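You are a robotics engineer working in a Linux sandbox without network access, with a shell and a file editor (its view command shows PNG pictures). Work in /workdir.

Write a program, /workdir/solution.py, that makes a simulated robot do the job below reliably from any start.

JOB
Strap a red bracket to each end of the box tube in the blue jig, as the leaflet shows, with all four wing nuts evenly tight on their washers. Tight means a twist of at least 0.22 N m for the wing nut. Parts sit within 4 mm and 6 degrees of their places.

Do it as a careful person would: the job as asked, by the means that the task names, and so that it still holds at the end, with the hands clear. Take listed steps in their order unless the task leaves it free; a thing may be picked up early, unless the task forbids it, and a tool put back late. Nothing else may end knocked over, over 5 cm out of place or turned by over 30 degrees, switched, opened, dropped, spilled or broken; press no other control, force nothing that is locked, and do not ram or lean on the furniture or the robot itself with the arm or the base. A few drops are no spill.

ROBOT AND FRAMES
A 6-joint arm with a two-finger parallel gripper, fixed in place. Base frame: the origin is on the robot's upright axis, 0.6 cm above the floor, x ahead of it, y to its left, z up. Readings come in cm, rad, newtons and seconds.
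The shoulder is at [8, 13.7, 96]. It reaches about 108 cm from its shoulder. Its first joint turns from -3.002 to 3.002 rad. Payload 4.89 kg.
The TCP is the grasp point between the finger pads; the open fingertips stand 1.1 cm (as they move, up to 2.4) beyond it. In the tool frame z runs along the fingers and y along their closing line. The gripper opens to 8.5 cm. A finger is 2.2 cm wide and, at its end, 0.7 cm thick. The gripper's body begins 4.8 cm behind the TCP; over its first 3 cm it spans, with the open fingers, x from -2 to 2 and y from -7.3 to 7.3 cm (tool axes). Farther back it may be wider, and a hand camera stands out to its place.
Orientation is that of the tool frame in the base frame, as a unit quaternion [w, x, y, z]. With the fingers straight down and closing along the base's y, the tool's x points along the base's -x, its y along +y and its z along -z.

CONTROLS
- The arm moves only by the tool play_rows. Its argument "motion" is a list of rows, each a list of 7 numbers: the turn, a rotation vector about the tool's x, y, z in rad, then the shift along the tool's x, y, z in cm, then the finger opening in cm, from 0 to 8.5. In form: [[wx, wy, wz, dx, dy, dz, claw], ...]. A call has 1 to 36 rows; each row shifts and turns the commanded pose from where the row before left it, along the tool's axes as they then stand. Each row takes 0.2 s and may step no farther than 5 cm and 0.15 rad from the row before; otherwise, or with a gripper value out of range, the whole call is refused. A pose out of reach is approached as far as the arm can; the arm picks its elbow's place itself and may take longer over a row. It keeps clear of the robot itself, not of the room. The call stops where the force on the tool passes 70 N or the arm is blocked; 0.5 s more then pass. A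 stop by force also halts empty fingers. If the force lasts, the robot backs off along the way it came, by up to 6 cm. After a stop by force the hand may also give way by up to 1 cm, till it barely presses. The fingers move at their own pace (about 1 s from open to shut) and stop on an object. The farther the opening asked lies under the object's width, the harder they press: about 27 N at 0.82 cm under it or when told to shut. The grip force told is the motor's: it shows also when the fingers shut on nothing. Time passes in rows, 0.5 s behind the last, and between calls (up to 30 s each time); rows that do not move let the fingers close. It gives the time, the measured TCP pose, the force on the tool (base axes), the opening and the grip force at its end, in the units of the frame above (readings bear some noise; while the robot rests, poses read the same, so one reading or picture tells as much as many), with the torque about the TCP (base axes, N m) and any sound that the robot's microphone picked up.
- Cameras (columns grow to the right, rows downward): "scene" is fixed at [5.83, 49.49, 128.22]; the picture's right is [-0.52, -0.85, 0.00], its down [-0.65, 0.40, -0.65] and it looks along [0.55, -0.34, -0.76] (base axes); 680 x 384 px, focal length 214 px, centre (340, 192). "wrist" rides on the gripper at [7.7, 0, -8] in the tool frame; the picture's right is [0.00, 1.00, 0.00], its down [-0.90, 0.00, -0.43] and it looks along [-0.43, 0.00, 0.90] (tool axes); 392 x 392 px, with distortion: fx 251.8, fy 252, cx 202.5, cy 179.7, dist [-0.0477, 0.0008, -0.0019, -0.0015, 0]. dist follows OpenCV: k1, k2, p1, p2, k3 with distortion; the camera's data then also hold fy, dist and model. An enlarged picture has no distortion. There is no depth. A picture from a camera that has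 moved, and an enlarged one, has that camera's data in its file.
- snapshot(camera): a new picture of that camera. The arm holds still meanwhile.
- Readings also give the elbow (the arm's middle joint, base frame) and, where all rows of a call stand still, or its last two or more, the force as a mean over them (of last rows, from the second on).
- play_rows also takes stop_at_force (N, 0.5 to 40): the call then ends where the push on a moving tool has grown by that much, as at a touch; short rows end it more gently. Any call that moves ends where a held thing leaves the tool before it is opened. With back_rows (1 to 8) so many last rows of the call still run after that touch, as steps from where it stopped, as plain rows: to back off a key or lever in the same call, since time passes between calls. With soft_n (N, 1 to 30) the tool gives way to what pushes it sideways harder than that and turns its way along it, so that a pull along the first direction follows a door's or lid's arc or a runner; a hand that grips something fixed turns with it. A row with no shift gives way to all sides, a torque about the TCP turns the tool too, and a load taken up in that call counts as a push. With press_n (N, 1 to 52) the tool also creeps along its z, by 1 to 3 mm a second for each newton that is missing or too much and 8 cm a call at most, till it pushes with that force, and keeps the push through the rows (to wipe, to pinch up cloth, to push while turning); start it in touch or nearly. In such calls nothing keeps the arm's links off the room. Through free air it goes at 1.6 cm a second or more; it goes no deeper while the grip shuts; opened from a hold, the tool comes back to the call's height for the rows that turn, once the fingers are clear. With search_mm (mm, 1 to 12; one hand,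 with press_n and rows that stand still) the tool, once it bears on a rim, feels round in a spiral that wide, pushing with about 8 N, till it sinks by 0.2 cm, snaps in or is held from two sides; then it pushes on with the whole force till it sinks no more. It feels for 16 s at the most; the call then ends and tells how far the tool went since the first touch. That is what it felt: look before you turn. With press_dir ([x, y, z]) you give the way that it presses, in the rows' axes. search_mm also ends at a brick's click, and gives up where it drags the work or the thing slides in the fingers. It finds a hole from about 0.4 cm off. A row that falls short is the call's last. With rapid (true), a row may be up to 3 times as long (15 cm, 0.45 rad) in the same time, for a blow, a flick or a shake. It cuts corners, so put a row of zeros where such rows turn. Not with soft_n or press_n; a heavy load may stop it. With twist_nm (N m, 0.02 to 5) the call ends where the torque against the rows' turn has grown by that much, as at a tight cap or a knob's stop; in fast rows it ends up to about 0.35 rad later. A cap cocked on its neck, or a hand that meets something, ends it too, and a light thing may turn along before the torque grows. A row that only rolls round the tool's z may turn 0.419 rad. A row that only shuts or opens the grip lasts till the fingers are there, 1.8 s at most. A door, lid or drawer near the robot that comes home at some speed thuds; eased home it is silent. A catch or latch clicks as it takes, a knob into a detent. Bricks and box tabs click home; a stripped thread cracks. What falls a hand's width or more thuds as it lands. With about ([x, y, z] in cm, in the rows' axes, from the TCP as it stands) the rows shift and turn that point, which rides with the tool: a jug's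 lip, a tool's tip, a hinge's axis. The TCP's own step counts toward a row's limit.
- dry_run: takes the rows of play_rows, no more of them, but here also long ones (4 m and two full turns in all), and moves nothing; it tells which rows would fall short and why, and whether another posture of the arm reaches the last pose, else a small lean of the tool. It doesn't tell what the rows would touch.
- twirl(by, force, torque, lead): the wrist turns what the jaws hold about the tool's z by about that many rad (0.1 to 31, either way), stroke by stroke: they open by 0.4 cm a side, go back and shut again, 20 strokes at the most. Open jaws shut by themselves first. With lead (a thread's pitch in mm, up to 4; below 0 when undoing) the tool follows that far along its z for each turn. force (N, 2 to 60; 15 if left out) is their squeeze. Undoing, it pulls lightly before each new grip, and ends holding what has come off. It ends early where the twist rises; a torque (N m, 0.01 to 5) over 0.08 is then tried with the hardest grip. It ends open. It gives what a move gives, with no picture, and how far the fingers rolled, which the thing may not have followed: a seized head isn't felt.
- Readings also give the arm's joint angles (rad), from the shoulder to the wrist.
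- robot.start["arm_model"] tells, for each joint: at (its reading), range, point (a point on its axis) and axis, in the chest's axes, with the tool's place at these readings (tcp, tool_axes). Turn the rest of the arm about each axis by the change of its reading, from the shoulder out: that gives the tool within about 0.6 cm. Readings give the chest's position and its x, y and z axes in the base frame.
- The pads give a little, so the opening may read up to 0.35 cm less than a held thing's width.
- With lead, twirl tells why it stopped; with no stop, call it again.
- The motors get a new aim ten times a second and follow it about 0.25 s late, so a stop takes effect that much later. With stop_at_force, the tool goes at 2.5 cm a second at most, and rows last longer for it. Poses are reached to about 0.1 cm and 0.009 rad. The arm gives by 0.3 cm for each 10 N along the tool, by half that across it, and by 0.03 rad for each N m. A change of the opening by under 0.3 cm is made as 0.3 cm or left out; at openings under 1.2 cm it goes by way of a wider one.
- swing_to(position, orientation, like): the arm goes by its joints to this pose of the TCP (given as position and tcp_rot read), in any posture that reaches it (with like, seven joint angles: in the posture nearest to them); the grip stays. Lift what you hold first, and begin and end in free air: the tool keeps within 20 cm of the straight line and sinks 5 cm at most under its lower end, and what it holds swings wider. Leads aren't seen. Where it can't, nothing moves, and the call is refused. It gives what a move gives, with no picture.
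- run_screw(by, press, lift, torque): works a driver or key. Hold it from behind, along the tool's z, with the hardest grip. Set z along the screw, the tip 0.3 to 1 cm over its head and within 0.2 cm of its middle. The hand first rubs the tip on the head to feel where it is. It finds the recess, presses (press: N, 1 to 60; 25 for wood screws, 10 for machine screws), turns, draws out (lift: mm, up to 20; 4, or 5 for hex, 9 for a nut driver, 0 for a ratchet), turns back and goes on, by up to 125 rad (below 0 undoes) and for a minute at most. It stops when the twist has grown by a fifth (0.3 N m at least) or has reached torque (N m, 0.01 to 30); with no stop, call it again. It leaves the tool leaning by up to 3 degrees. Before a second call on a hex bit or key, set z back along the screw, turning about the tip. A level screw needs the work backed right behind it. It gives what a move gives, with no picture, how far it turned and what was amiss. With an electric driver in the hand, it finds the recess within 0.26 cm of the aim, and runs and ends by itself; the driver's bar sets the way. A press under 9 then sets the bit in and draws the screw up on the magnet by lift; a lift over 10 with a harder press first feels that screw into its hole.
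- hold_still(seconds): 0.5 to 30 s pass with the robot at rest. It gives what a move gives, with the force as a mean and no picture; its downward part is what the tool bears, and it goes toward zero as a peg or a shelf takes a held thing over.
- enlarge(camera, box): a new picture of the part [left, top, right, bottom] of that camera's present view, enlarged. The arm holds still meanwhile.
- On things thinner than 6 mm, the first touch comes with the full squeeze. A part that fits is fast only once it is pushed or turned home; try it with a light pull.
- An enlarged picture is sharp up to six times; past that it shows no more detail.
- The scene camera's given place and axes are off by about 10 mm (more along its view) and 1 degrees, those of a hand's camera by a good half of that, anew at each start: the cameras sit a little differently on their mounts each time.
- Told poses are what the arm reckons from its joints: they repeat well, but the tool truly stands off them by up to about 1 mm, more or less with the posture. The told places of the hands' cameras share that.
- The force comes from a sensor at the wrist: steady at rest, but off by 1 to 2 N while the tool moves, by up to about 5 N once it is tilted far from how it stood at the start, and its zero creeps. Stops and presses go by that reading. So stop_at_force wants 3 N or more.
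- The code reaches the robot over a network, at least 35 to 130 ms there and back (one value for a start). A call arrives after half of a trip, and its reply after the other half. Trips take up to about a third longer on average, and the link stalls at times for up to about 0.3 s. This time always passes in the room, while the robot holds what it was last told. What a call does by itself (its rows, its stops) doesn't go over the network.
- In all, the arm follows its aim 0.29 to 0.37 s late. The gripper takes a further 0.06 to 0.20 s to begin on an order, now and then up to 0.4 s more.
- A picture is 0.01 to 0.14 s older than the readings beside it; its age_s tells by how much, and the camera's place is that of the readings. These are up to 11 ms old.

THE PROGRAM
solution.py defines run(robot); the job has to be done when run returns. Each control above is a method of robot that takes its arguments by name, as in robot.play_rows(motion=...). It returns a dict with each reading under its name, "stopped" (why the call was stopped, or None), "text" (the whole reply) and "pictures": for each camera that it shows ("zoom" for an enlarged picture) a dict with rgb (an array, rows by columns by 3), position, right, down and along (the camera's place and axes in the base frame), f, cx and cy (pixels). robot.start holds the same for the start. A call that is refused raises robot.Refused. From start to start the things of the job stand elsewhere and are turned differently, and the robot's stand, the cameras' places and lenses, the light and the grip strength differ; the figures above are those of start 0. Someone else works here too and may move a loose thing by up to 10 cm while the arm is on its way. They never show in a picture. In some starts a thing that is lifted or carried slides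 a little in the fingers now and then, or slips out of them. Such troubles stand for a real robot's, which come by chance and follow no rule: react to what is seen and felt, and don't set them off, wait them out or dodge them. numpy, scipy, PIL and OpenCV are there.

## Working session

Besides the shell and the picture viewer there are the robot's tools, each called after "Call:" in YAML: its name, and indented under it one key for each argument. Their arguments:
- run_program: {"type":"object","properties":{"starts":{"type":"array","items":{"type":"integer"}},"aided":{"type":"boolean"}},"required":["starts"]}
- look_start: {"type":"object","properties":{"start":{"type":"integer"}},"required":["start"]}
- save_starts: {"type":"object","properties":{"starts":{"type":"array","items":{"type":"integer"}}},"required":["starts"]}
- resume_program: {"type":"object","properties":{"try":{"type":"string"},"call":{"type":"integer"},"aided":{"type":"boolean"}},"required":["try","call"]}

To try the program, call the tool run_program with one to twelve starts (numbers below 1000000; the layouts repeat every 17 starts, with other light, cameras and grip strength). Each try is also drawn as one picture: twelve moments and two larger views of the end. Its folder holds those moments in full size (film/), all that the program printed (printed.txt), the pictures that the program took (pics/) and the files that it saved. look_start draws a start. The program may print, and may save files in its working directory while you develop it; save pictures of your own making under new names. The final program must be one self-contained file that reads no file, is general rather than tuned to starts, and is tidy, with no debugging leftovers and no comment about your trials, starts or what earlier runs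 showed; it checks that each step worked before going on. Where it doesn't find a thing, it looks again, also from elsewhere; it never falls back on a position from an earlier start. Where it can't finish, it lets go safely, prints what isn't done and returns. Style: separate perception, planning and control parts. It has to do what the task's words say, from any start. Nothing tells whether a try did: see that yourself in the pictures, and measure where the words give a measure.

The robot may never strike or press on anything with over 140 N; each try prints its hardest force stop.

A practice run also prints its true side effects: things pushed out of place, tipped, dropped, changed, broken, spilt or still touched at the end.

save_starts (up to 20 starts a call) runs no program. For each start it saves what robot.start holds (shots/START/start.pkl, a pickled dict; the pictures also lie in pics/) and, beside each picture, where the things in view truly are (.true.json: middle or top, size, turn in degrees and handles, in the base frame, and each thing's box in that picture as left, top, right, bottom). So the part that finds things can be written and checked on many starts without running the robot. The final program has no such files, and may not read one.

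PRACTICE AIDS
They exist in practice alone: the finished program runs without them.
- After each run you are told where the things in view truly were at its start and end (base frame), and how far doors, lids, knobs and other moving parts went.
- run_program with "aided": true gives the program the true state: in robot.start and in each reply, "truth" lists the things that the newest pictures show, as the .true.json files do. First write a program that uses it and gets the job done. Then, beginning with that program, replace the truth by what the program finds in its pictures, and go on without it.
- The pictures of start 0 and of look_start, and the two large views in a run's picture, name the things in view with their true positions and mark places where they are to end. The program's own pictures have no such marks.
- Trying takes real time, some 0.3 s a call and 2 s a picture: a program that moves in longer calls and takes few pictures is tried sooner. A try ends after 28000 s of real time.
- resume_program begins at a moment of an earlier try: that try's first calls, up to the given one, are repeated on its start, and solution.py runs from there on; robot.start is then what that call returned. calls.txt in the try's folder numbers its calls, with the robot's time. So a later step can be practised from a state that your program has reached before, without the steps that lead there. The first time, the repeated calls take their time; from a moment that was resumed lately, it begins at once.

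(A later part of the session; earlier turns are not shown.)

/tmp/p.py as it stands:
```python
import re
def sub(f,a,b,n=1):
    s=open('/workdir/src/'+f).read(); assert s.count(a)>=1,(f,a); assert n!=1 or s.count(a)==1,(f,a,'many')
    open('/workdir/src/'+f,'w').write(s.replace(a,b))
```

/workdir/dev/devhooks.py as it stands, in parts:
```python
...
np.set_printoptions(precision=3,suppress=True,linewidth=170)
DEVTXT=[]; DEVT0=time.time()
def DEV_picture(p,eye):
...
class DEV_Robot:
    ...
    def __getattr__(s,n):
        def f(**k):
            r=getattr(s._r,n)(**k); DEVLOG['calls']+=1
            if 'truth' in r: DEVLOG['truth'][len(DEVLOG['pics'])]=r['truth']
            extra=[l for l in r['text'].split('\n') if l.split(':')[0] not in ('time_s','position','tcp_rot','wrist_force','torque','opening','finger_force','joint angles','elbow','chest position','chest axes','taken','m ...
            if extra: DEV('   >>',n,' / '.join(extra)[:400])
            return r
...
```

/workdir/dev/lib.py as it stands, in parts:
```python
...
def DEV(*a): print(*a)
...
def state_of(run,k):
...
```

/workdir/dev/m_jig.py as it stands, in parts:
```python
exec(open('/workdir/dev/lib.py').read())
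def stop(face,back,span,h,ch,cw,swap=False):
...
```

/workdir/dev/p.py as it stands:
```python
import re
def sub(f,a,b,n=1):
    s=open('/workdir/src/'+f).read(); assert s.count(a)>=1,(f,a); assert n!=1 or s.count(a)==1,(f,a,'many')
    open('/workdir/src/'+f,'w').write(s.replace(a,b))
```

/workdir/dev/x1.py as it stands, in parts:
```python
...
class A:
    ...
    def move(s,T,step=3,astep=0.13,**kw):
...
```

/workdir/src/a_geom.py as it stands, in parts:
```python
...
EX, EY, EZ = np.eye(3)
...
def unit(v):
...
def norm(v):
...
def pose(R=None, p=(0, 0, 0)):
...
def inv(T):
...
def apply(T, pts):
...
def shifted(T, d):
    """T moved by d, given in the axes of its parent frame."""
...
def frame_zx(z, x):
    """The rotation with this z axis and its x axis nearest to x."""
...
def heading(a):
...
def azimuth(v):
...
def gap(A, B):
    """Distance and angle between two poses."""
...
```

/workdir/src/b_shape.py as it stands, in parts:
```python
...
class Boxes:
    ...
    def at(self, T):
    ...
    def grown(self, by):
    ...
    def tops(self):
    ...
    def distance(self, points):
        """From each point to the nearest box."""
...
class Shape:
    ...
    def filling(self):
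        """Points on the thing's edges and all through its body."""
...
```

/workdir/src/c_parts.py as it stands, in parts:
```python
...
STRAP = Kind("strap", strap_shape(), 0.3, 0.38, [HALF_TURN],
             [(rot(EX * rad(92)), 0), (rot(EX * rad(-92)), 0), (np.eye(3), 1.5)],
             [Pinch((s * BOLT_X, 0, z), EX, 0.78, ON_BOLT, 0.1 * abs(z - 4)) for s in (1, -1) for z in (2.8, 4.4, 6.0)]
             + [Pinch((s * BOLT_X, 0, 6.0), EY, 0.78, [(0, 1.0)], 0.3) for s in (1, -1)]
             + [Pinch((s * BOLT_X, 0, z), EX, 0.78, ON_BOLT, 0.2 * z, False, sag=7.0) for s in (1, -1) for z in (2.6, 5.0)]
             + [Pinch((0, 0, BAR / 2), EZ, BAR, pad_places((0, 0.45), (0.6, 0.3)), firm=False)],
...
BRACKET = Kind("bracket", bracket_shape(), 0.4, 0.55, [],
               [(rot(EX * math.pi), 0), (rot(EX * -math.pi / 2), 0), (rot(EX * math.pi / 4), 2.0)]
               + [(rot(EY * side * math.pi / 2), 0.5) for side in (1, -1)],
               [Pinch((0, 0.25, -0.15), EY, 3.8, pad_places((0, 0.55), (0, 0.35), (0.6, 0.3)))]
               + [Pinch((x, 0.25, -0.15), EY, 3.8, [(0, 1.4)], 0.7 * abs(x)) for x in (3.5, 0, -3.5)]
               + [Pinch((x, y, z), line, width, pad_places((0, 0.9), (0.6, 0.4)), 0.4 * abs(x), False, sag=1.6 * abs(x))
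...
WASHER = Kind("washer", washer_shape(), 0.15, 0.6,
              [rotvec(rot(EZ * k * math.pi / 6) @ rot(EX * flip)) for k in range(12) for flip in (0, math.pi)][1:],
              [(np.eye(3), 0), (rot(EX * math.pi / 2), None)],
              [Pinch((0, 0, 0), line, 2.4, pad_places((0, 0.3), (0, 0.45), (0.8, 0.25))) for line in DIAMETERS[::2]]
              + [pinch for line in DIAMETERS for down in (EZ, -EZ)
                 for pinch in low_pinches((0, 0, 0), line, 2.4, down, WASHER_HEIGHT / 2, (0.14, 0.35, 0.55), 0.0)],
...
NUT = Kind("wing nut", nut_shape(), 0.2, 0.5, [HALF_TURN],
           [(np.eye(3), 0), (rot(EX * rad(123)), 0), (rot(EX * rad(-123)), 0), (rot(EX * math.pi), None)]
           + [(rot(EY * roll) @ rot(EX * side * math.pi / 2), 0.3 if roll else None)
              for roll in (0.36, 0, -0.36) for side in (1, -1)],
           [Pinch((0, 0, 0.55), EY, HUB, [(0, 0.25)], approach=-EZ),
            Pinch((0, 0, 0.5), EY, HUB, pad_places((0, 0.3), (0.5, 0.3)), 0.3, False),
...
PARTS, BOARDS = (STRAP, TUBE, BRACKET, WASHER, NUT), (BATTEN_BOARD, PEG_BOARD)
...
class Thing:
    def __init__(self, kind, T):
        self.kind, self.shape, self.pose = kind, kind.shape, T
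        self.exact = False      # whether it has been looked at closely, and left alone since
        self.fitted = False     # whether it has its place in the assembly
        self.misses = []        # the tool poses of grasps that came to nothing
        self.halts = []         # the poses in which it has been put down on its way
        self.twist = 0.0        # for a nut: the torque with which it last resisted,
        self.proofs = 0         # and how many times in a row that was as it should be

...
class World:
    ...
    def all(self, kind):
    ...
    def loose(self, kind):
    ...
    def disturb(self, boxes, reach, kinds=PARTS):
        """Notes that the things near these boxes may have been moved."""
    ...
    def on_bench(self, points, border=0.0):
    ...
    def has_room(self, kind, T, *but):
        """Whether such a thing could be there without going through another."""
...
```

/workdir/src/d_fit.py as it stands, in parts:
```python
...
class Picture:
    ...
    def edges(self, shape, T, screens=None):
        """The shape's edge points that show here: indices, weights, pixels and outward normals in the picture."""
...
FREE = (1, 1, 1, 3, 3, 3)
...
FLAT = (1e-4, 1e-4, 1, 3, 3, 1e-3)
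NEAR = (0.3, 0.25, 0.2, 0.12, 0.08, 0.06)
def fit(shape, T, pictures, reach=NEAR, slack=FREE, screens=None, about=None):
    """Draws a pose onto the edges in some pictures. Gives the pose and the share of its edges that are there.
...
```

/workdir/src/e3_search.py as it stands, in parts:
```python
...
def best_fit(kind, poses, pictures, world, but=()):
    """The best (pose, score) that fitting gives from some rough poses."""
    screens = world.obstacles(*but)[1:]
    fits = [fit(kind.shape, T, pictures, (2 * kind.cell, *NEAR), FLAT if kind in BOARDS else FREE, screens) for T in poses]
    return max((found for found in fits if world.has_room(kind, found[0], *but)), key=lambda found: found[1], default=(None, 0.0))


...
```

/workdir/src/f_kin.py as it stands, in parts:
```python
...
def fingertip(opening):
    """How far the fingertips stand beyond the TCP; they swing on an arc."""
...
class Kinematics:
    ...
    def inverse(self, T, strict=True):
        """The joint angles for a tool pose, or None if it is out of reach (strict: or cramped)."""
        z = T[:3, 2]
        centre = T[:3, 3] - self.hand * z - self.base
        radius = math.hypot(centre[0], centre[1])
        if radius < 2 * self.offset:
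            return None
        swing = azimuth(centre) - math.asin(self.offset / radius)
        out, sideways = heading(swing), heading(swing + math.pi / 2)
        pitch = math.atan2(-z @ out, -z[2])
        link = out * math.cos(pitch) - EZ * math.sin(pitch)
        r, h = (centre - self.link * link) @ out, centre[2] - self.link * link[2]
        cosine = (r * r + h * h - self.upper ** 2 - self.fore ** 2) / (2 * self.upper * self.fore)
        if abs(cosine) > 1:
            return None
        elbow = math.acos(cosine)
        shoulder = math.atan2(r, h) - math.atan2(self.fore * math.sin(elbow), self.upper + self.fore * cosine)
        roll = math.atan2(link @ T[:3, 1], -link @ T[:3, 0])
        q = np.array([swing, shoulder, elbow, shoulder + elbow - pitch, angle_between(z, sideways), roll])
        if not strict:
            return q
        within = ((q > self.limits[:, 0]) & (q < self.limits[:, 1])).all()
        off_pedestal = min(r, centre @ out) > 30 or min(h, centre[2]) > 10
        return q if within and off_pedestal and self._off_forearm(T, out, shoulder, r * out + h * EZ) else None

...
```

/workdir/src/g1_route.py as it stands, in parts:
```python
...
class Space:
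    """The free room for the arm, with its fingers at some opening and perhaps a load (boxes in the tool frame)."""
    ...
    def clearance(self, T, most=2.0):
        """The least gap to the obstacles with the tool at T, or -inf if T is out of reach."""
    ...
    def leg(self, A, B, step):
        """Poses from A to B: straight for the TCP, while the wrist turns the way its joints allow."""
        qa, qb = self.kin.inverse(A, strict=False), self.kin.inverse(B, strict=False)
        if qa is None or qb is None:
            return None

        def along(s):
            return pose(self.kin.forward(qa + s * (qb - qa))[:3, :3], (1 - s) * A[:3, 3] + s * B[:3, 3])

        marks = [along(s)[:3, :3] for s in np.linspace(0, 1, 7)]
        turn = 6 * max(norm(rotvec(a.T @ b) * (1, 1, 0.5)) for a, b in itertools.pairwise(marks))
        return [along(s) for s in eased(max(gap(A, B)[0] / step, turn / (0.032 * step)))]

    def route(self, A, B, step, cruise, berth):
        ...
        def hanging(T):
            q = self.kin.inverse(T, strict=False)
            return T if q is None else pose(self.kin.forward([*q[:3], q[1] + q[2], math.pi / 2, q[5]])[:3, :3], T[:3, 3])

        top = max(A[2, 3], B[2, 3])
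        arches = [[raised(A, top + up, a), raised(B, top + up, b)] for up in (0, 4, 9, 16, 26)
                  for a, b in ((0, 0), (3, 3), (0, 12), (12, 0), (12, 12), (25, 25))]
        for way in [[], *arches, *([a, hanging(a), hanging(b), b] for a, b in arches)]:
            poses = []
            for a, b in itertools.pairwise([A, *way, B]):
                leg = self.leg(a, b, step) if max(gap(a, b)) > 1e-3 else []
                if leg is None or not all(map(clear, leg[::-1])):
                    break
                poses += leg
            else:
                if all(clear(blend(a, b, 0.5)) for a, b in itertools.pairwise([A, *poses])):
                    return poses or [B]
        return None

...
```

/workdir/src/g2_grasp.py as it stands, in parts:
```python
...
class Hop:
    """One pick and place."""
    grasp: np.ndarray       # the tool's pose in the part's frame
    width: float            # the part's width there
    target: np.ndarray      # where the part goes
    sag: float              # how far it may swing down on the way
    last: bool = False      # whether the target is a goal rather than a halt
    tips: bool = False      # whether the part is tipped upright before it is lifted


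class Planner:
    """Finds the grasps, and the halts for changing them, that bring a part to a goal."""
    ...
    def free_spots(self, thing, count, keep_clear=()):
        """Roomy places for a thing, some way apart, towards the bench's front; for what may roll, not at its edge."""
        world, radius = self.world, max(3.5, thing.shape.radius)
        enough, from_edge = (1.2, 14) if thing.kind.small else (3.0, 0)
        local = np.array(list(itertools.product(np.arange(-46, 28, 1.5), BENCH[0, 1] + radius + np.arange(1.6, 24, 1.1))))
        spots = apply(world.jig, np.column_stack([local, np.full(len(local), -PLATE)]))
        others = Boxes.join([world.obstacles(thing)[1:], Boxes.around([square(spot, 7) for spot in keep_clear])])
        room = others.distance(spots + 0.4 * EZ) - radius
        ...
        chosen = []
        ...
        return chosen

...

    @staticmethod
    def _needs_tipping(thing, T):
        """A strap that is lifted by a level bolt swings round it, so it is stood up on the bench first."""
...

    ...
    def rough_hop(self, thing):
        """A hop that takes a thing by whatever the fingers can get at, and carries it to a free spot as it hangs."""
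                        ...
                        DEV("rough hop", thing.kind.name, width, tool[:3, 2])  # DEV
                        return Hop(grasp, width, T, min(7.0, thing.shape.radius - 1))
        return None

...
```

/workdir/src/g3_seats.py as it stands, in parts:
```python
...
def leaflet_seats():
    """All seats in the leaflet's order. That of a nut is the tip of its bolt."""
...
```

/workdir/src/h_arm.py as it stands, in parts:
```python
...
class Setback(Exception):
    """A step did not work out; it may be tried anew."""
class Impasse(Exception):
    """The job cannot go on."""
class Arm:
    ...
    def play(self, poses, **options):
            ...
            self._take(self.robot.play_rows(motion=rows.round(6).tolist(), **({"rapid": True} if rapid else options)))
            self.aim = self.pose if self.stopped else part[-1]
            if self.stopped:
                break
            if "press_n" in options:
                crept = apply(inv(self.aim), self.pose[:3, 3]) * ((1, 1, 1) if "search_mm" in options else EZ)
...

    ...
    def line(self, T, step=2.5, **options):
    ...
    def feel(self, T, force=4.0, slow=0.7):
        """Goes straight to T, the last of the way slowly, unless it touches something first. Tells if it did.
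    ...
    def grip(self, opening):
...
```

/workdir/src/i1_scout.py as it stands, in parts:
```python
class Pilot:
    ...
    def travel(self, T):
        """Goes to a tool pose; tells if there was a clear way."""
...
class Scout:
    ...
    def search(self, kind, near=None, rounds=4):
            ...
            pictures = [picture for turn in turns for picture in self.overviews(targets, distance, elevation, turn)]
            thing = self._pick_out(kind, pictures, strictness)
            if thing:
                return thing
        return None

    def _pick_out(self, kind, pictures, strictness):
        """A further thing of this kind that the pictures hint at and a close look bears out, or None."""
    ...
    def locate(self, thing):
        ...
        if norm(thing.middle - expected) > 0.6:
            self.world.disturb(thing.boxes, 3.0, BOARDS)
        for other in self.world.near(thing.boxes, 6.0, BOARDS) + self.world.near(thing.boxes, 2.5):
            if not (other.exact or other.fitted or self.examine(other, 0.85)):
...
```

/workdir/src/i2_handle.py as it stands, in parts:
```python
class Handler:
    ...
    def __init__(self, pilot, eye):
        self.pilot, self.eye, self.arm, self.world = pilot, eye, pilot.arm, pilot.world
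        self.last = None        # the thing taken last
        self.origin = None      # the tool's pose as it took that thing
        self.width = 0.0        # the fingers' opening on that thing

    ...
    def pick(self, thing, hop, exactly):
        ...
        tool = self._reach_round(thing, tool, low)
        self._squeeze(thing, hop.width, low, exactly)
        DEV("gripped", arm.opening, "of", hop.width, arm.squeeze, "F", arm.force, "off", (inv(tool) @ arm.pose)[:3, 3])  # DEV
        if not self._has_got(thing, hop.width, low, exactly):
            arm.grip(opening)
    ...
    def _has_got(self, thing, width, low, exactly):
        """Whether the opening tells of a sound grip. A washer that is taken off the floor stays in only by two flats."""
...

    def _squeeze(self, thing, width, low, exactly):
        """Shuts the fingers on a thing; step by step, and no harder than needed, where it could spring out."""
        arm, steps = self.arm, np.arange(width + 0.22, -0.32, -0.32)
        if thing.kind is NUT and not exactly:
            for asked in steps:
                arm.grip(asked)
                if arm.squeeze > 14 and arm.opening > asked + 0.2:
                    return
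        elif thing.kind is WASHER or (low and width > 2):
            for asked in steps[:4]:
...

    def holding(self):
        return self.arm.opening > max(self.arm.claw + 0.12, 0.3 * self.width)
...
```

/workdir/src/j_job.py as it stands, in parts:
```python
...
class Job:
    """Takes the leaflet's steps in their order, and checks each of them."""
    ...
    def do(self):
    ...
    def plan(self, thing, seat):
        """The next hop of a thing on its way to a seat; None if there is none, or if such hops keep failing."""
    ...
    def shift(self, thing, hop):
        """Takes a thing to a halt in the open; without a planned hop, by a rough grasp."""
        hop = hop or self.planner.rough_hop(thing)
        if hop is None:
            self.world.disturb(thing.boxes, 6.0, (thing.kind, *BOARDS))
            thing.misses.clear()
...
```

```bash
cd /workdir && cat > /tmp/e.py <<'E'
exec(open('/workdir/dev/p.py').read())
# perception: little-seen small things are not believed
sub('e3_search.py','''    fits = [fit(kind.shape, T, pictures, (2 * kind.cell, *NEAR), FLAT if kind in BOARDS else FREE, screens) for T in poses]
    return max((found for found in fits if world.has_room(kind, found[0], *but)), key=lambda found: found[1], default=(None, 0.0))
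''','''
    def credible(T):
        """A small thing that is mostly hidden has too few edges to go by."""
        shown, whole = (sum(picture.edges(kind.shape, T, s)[1].sum() for picture in pictures) for s in (screens, None))
        return shown > 0.38 * whole

    fits = [fit(kind.shape, T, pictures, (2 * kind.cell, *NEAR), FLAT if kind in BOARDS else FREE, screens) for T in poses]
    return next(((T, score) for T, score in sorted(fits, key=lambda found: -found[1])
                 if world.has_room(kind, T, *but) and (not kind.small or credible(T))), (None, 0.0))
''')
sub('i1_scout.py','''            thing = self._pick_out(kind, pictures, strictness)
            if thing:
                return thing
        return None
''','''            thing = self._pick_out(kind, pictures, strictness if kind.small else max(strictness, 0.9))
            if thing:
                return thing
            self.patience -= len(pictures)
            if self.patience < 0:
                raise Impasse(f"a {kind.name} could not be found")
        return None
''')
sub('i1_scout.py','''pilot, eye, pilot.arm, pilot.world

    def view(''','''pilot, eye, pilot.arm, pilot.world
        self.patience = 180     # how many more pictures may be searched in vain

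    def view(''')
# kinematics / arm
sub('f_kin.py','''        if abs(cosine) > 1:
            return None
        elbow = math.acos(cosine)
        shoulder = math.atan2(r, h) - math.atan2(self.fore * math.sin(elbow), self.upper + self.fore * cosine)
''','''        if strict and abs(cosine) > 1:
            return None
        elbow = math.acos(max(-1.0, min(1.0, cosine)))
        shoulder = math.atan2(r, h) - math.atan2(self.fore * math.sin(elbow), self.upper + self.fore * math.cos(elbow))
''')
sub('f_kin.py','''or None if it is out of reach (strict: or cramped)."""''','''or None if it is out of reach or cramped; unless strict, the nearest ones then."""''')
sub('f_kin.py','''        if radius < 2 * self.offset:
            return None
        swing = azimuth(centre) - math.asin(self.offset / radius)
''','''        if strict and radius < 2 * self.offset:
            return None
        swing = azimuth(centre) - math.asin(self.offset / max(radius, self.offset))
''')
sub('g1_route.py','''        if qa is None or qb is None:
            return None

''','''
''')
sub('g1_route.py','''            return T if q is None else pose(''','''            return pose(''')
sub('g1_route.py','''                if leg is None or not all(''','''                if not all(''')
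sub('h_arm.py','''            self.aim = self.pose if self.stopped else part[-1]
            if self.stopped:
                break
''','''            self.aim = part[-1]
            if self.stopped or "out of reach" in self.text:
                self.aim = self.pose
                break
''')
# gentle rough grasps
sub('g2_grasp.py','''    tips: bool = False      # whether the part is tipped upright before it is lifted
''','''    tips: bool = False      # whether the part is tipped upright before it is lifted
    rough: bool = False     # whether the grasp is a makeshift, on faces that may slope
''')
sub('g2_grasp.py','''min(7.0, thing.shape.radius - 1))''','''min(7.0, thing.shape.radius - 1), rough=True)''')
sub('i2_handle.py','''        self._squeeze(thing, hop.width, low, exactly)
''','''        self._squeeze(thing, hop.width, low, hop.rough or (thing.kind is NUT and not exactly))
''')
sub('i2_handle.py','''        if not self._has_got(thing, hop.width, low, exactly):''','''        if gap(arm.pose, tool)[0] > 0.7 or not self._has_got(thing, hop.width, low, exactly):''')
sub('i2_handle.py','''    def _squeeze(self, thing, width, low, exactly):
        """Shuts the fingers on a thing; step by step, and no harder than needed, where it could spring out."""
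        arm, steps = self.arm, np.arange(width + 0.22, -0.32, -0.32)
        if thing.kind is NUT and not exactly:
            for asked in steps:
                arm.grip(asked)
                if arm.squeeze > 14 and arm.opening > asked + 0.2:
                    return
        elif thing.kind is WASHER or (low and width > 2):''','''    def _squeeze(self, thing, width, low, gently):
        """Shuts the fingers on a thing; step by step, and no harder than needed, where it could spring out."""
        arm, start, steps = self.arm, self.arm.pose, np.arange(width + 0.22, -0.32, -0.32)
        if gently:
            for asked in steps:
                arm.grip(asked)
                held = arm.squeeze > 14 and arm.opening > asked + (0.2 if thing.kind.small else 0.6)
                if held or gap(arm.pose, start)[0] > 0.8:
                    return
        elif thing.kind is WASHER or (low and width > 2):''')
# halts for the heavy parts away from the edge
sub('g2_grasp.py','''        """Roomy places for a thing, some way apart, towards the bench's front; for what may roll, not at its edge."""''','''        """Roomy places for a thing, some way apart, towards the bench's front; for what may tumble, not at its edge."""''')
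sub('g2_grasp.py','''        enough, from_edge = (1.2, 14) if thing.kind.small else (3.0, 0)''','''        enough, from_edge = (1.2, 14) if thing.kind.small else (3.0, 0 if thing.kind is STRAP else 20)''')
# shoving
sub('g2_grasp.py','''    @staticmethod
    def _rough_pinches(''','''    def shove(self, thing):
        """A push with the shut fingertips that gives a thing more room, as (tool pose, its shift, the thing's), or None."""
        points, obstacles = apply(thing.pose, thing.shape.filling()), self.world.obstacles(thing)
        low, space, moves = points[:, 2].min(), Space(self.kin, obstacles, 0.0), []
        walls = obstacles[obstacles.tops() > low + 0.4].grown(-0.2)
        for turn in azimuth(thing.pose[:3, 0]) + np.arange(16) * math.pi / 8 if low < self.world.bench + 2.5 else []:
            rooms = [np.minimum(walls.distance(points[::5] + far * heading(turn)), 3.0) for far in range(7)]
            moves += [(rooms[far].mean() - rooms[0].mean(), far * heading(turn)) for far in (2, 4, 6)
                      if np.min(rooms[1:far + 1]) > 0 and self.world.on_bench(thing.middle + far * heading(turn), 5.0)]
        for gain, shift in sorted(moves, key=lambda move: -move[0]):
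            for tool, run_up in self._behind(points, unit(shift), space.front) if gain > 0.12 else []:
                stroke = shift + run_up * unit(shift)
                path = [shifted(tool, share * stroke + up * EZ) for up in (0, 4) for share in np.linspace(0, 1, 7)]
                if all(space.clearance(T) > 0.04 for T in path):
                    DEV("rough shove", thing.kind.name, gain, shift @ self.world.jig[:3, :3], tool[:3, 2], run_up)  # DEV
                    return tool, stroke, shift
        return None

    def _behind(self, points, way, hand):
        """Yields tool poses from which the fingertips meet a body when they go this way, and how soon they do."""
        low, high, middle = points[:, 2].min(), points[:, 2].max(), points.mean(0)
        outward, across = unit((middle - self.kin.base) * (1, 1, 0)), np.cross(EZ, way)
        for lean, height, side, x in itertools.product((0 * way, 0.5 * way, 0.5 * outward, outward), (0.06, 0.9, 1.7, 2.5),
                                                       (0, 1, -1), (across, -across, way, -way)):
            R, tip = frame_zx(lean - EZ, x), np.append(middle[:2], low + height + 0.9 * norm(lean)) + side * across
            met = points[(np.abs((points - tip) @ across) < 0.6) & (points[:, 2] > tip[2] + min(0.3, 0.3 * (high - low)))]
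            if len(met):
                tool = pose(R, tip + way * ((met - tip) @ way).min() - R[:, 2] * fingertip(0))
                for back in np.arange(1.0, 4.1, 0.3):
                    if hand.at(shifted(tool, -back * way)).distance(points[::2]).min() > 0.3:
                        yield shifted(tool, -back * way), 0.45
                        break

    @staticmethod
    def _rough_pinches(''')
sub('i2_handle.py','''    def holding(self):''','''    def shove(self, thing, tool, stroke, shift):
        """Pushes a thing along with the shut fingertips."""
        arm = self.arm
        arm.grip(0)
        if not self.pilot.travel(shifted(tool, 4 * EZ)):
            raise Setback(f"no clear way to the {thing.kind.name}")
        self.world.disturb(thing.boxes, 1.5, PARTS + BOARDS)
        if arm.feel(tool) and gap(arm.pose, tool)[0] > 0.15:
            raise Setback(f"the fingers met something on their way behind the {thing.kind.name}")
        arm.feel(shifted(tool, stroke), 12.0, 0.0)
        thing.pose = shifted(thing.pose, shift * min(1.0, gap(arm.pose, tool)[0] / norm(stroke)))
        arm.line(shifted(arm.aim, -0.4 * unit(stroke)))
        arm.line(shifted(arm.aim, 5 * EZ), 1.5)

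    def holding(self):''')
sub('j_job.py','''        """Takes a thing to a halt in the open; without a planned hop, by a rough grasp."""
        hop = hop or self.planner.rough_hop(thing)
        if hop is None:
''','''        """Takes a thing to a halt in the open. Without a planned hop, rough grasps and pushes take turns."""
        if hop is None:
            thing.makeshifts += 1
            hop = self.planner.rough_hop(thing)
            push = (hop is None or (thing.makeshifts % 3 == 0) == thing.kind.small) and self.planner.shove(thing)
            if push:
                return self.handler.shove(thing, *push)
        if hop is None:
''')
sub('c_parts.py','''        self.twist = 0.0        # for a nut''','''        self.makeshifts = 0     # how often no planned grasp could be had on it
        self.twist = 0.0        # for a nut''')
E
python /tmp/e.py; cat > dev/t_a.py <<'E'
exec(open('/workdir/dev/lib.py').read())
GG={}
for run,k in (('040_start15',19),('042_start5',16),('042_start12',13),('042_start14',17),('042_start5',21),('042_start12',14),('042_start14',13),('040_start4',18),('040_start4',20)):
    L,S,W,kin=state_of(run,k); P=Planner(kin,W); P._grasps=GG
    job=Job.__new__(Job); job.world,job.planner=W,P
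    seat=leaflet_seats()[[s is not None for s in S['seats']].index(False)]
    for th in W.loose(BRACKET):
        th.misses=[]
        for i in range(4):
            T=inv(W.jig)@th.pose; t=time.time(); h=job.plan(th,seat)
            print(run,k,apply(inv(W.jig),th.middle).round(1),T[2,:3].round(2),'hop',h and apply(inv(W.jig),h.target[:3,3]).round(),round(time.time()-t))
            if h: break
            t=time.time(); s=P.shove(th); print('   shove',s is not None,round(time.time()-t))
            if s is None: break
            th.pose=shifted(th.pose,s[2])
E
python dev/t_a.py
```

```text
plan bracket 2 checked; [(10, 10, 3.8, 3.7)]
040_start15 19 [-25.   -2.4   3. ] [0. 0. 1.] hop [-9.  0.  7.] 1
040_start15 19 [-13.6  -2.3   1.1] [0.   0.53 0.85] hop None 0
rough shove bracket 0.3348749387910579 [-0.009 -6.     0.   ] [-0. -0. -1.] 0.45
   shove True 0
plan bracket 2 checked; [(32, 0, 3.8, 0.9)]
040_start15 19 [-13.6  -8.3   1.1] [0.   0.53 0.85] hop [-9.  0.  7.] 0
042_start5 16 [-21.8  -2.7   2.3] [-0. -1.  0.] hop None 0
   shove False 5
plan bracket 22 checked; [(40, 50, 0.3, 1.8), (50, 40, 3.8, 2.5)]
042_start5 16 [-34.9  -5.4   1.1] [-0.  0. -1.] hop [-38.  -7.   7.] 2
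plan bracket 5 checked; [(30, 60, 0.3, 5.4), (60, 30, 3.8, 2.0)]
042_start12 13 [-23.6  -7.2   3. ] [-0.  0.  1.] hop [-44.  -2.   7.] 0
042_start12 13 [-27.8  -8.    3. ] [-0. -0.  1.] hop None 0
rough shove bracket 0.5751655747785265 [-0.221 -1.988  0.   ] [-0. -0. -1.] 0.45
   shove True 21
plan bracket 2 checked; [(46, 46, 5.37, 4.5)]
042_start12 13 [-28.   -9.9   3. ] [-0. -0.  1.] hop [-9.  0.  7.] 0
042_start14 17 [-35.9   9.7  -0.6] [0.   0.71 0.71] hop None 0
rough shove bracket 0.18037002920042422 [-0.708  5.958  0.   ] [ 0.  0. -1.] 0.45
   shove True 0
plan bracket 5 checked; [(43, 47, 5.37, 4.4), (70, 20, 3.8, 2.8)]
042_start14 17 [-36.7  15.7  -0.6] [0.   0.71 0.71] hop [-46.  -2.   7.] 0
plan bracket 22 checked; [(40, 50, 0.3, 1.8), (40, 50, 3.8, 2.4)]
042_start5 21 [-50.3 -19.7   0.3] [-0.  0. -1.] hop [-38.  -7.   7.] 2
plan bracket 5 checked; [(30, 60, 0.3, 5.4), (60, 30, 3.8, 2.5)]
042_start12 14 [-23.6  -7.2   3. ] [-0.  0.  1.] hop [-44.  -2.   7.] 0
042_start12 14 [-27.8  -8.    3. ] [-0. -0.  1.] hop None 0
rough shove bracket 0.5751655747785265 [-0.221 -1.988  0.   ] [-0. -0. -1.] 0.45
   shove True 21
plan bracket 2 checked; [(46, 46, 5.37, 4.3)]
042_start12 14 [-28.   -9.9   3. ] [-0. -0.  1.] hop [-9.  0.  7.] 0
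plan bracket 13 checked; [(40, 50, 0.3, 3.5), (20, 70, 3.8, 3.3)]
042_start14 13 [-16.7   1.    1.1] [ 0. -0. -1.] hop [-44.  -5.   7.] 1
plan bracket 2 checked; [(0, 0, 3.8, 1.4)]
042_start14 13 [-29.1   6.9   3. ] [0. 0. 1.] hop [-9. -0.  7.] 0
plan bracket 2 checked; [(0, 0, 3.8, 0.9)]
040_start4 18 [-27.7   5.    3. ] [0. 0. 1.] hop [-9.  0.  7.] 0
plan bracket 13 checked; [(52, 40, 0.3, 4.9), (50, 40, 3.8, 1.8)]
040_start4 18 [-16.7   0.7   1.5] [ 0.   -0.96 -0.28] hop [-40. -11.   7.] 1
plan bracket 11 checked; [(53, 40, 0.3, 3.0), (30, 60, 3.8, 2.7)]
040_start4 20 [-16.6  -0.5   1.5] [ 0.06 -0.01 -1.  ] hop [-43. -12.   7.] 1
```

```bash
cd /workdir && cat > /tmp/e.py <<'E'
exec(open('/workdir/dev/p.py').read())
sub('g2_grasp.py','''        low, high, middle = points[:, 2].min(), points[:, 2].max(), points.mean(0)
''','''        low, middle = points[:, 2].min(), points.mean(0)
''')
sub('g2_grasp.py','''(points[:, 2] > tip[2] + min(0.3, 0.3 * (high - low)))]''','''(points[:, 2] > tip[2] + 0.1 + 0.1 * height)]''')
sub('g2_grasp.py','''(0, 1, -1), (across''','''(0, 0.6, -0.6, 1.2, -1.2), (across''')
sub('g2_grasp.py','''            for tool, run_up in self._behind(points, unit(shift), space.front) if gain > 0.12 else []:
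                stroke = shift + run_up * unit(shift)
''','''            stroke = shift + 0.45 * unit(shift)
            for tool in self._behind(points, unit(shift), space.front) if gain > 0.12 else []:
''')
sub('g2_grasp.py',''', tool[:3, 2], run_up)  # DEV''',''', tool[:3, 2], tool[2, 3] - fingertip(0) - low)  # DEV''')
sub('g2_grasp.py','''yield shifted(tool, -back * way), 0.45''','''yield shifted(tool, -back * way)''')
sub('g2_grasp.py','''"""Yields tool poses from which the fingertips meet a body when they go this way, and how soon they do."""''','''"""Yields tool poses from which the fingertips soon meet a body when they go this way."""''')
sub('i1_scout.py','''            self.world.disturb(thing.boxes, 3.0, BOARDS)
''','''            self.world.disturb(thing.boxes, 3.0, BOARDS if kind.small else PARTS + BOARDS)
            thing.exact = True
''')
E
python /tmp/e.py; sed -i "s/^for run,k in .*/for run,k in (('040_start15',19),('042_start5',16),('042_start14',17)):/" dev/t_a.py; python dev/t_a.py; cat dev/mkstate.py dev/resume.py
```

```text
plan bracket 2 checked; [(10, 10, 3.8, 3.7)]
040_start15 19 [-25.   -2.4   3. ] [0. 0. 1.] hop [-9.  0.  7.] 1
040_start15 19 [-13.6  -2.3   1.1] [0.   0.53 0.85] hop None 0
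rough shove bracket 0.3348749387910579 [-0.009 -6.     0.   ] [-0. -0. -1.] 0.05999999999760064
   shove True 0
plan bracket 2 checked; [(32, 0, 3.8, 0.9)]
040_start15 19 [-13.6  -8.3   1.1] [0.   0.53 0.85] hop [-9.  0.  7.] 0
042_start5 16 [-21.8  -2.7   2.3] [-0. -1.  0.] hop None 0
rough shove bracket 0.6937716441352098 [ 1.233 -5.872  0.   ] [-0. -0. -1.] 0.05999999999760064
   shove True 0
plan bracket 9 checked; [(40, 50, 0.3, 3.2), (50, 40, 3.8, 2.5)]
042_start5 16 [-20.5  -8.6   2.3] [-0. -1.  0.] hop [-45.  -9.   7.] 1
plan bracket 22 checked; [(40, 50, 0.3, 1.8), (50, 40, 3.8, 2.5)]
042_start5 16 [-34.9  -5.4   1.1] [-0.  0. -1.] hop [-38.  -7.   7.] 2
042_start14 17 [-35.9   9.7  -0.6] [0.   0.71 0.71] hop None 0
rough shove bracket 0.18037002920042422 [-0.708  5.958  0.   ] [ 0.  0. -1.] 1.6999999999976012
   shove True 0
plan bracket 5 checked; [(43, 47, 5.37, 4.4), (70, 20, 3.8, 2.8)]
042_start14 17 [-36.7  15.7  -0.6] [0.   0.71 0.71] hop [-46.  -2.   7.] 0
import pickle,sys,base64,glob
L=pickle.load(open(sorted(glob.glob(f'/workdir/runs/*{sys.argv[1]}/log.pkl'))[-1],'rb'))
S=[e for e in L['events'] if e['name']=='state'][int(sys.argv[2]) if len(sys.argv)>2 else -1]
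print({k:S[k] for k in ('call','tag') if k in S})
open('/workdir/dev/state.py','w').write('import base64\nDEVSTATE=pickle.loads(base64.b64decode(%r))\n'%base64.b64encode(pickle.dumps(S)))
def DEV_resume(robot):
    global sight_jig
    sight_jig=lambda a,e: DEVSTATE['jig']
    DEVLOG['base']=DEVSTATE['call']
    job=Job(robot,leaflet_seats()); job.scout.eye.correction=DEVSTATE['D']; W=job.world; W.surveyed=True
    job.arm.claw=DEVSTATE['claw']; job.arm.aim=DEVSTATE['aim']
    K={k.name:k for k in list(globals().values()) if isinstance(k,Kind)}
    W.things=[Thing(K[n],T) for n,T in DEVSTATE['world']]
    for t,(e,f,m) in zip(W.things,DEVSTATE['flags']): t.exact,t.fitted,t.misses=e,f,m
    for s,k in zip(job.seats,DEVSTATE['seats']): s.part=None if k is None else W.things[k]
    def prep():
        passed=[]
        if not any(s.part for s in job.seats): job.persist(lambda: job.clear_nut(passed),16)
    job.prepare=prep
    return job
def body(robot): DEV_resume(robot).do()
def run(robot): DEV_run(body,robot)
```

```bash
cd /workdir && cat > /tmp/e.py <<'E'
exec(open('/workdir/dev/p.py').read())
sub('g2_grasp.py','''(0.06, 0.9, 1.7, 2.5),''','''(0.45, 0.06, 1.3, 2.2),''')
E
python /tmp/e.py; sed -i "s/^            r=getattr(s._r,n)(\*\*k); DEVLOG/            assert time.time()-DEVT0<DEV_LIMIT,'dev time limit'\n            r=getattr(s._r,n)(**k); DEVLOG/; s/^DEVTXT=\[\]; /DEV_LIMIT=7000; DEVTXT=[]; /" dev/devhooks.py; sed -i "s/^DEV_DROPS=.*/DEV_DROPS={'bracket':4}; DEV_UPTO=5; DEV_LIMIT=3600/" dev/x12.py; sh mk.sh dev/x12.py; grep -n DEV_LIMIT solution.py; python dev/t_plan.py strap,tube,bracket,washer 0 4 13
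```

```text
2568:DEV_LIMIT=7000; DEVTXT=[]; DEVT0=time.time()
2579:            assert time.time()-DEVT0<DEV_LIMIT,'dev time limit'
2651:DEV_DROPS={'bracket':4}; DEV_UPTO=5; DEV_LIMIT=3600
0 16 [(8,8,0.78,1.1),(52,40,0.78,1.8)] [(2,2,0.25,0.5),(42,50,0.78,1.8)] [(0,0,4.0,0.2)] [(0,0,3.8,0.9)] [(0,0,3.8,1.2)] [(0,0,2.4,0.5)] [(0,0,2.4,0.6)] [(0,0,2.4,0.6)] [(0,0,2.4,0.5)]
4 17 [(2,2,0.25,0.4),(42,50,0.78,1.8)] [(2,2,0.25,0.5),(42,50,0.78,1.8)] [(0,0,4.0,0.2)] [(0,0,3.8,0.8)] [(0,0,3.8,1.1)] [(10,10,2.4,1.0)] [(0,0,2.4,0.7)] [(0,0,2.4,0.7)] [(20,20,2.4,1.2)]
13 20 [(2,2,0.25,0.3),(52,40,0.78,1.8)] [(2,2,0.25,0.3),(42,50,0.78,1.8)] [(0,0,4.0,0.2)] [(0,0,3.8,0.9)] [(0,0,3.8,0.9)] [(0,0,2.4,0.5)] [(0,0,2.4,0.6)] [(0,0,2.4,0.6)] [(0,0,2.4,0.5)]
{'strap': 3536, 'tube': 32, 'bracket': 1386, 'washer': 2304}
```

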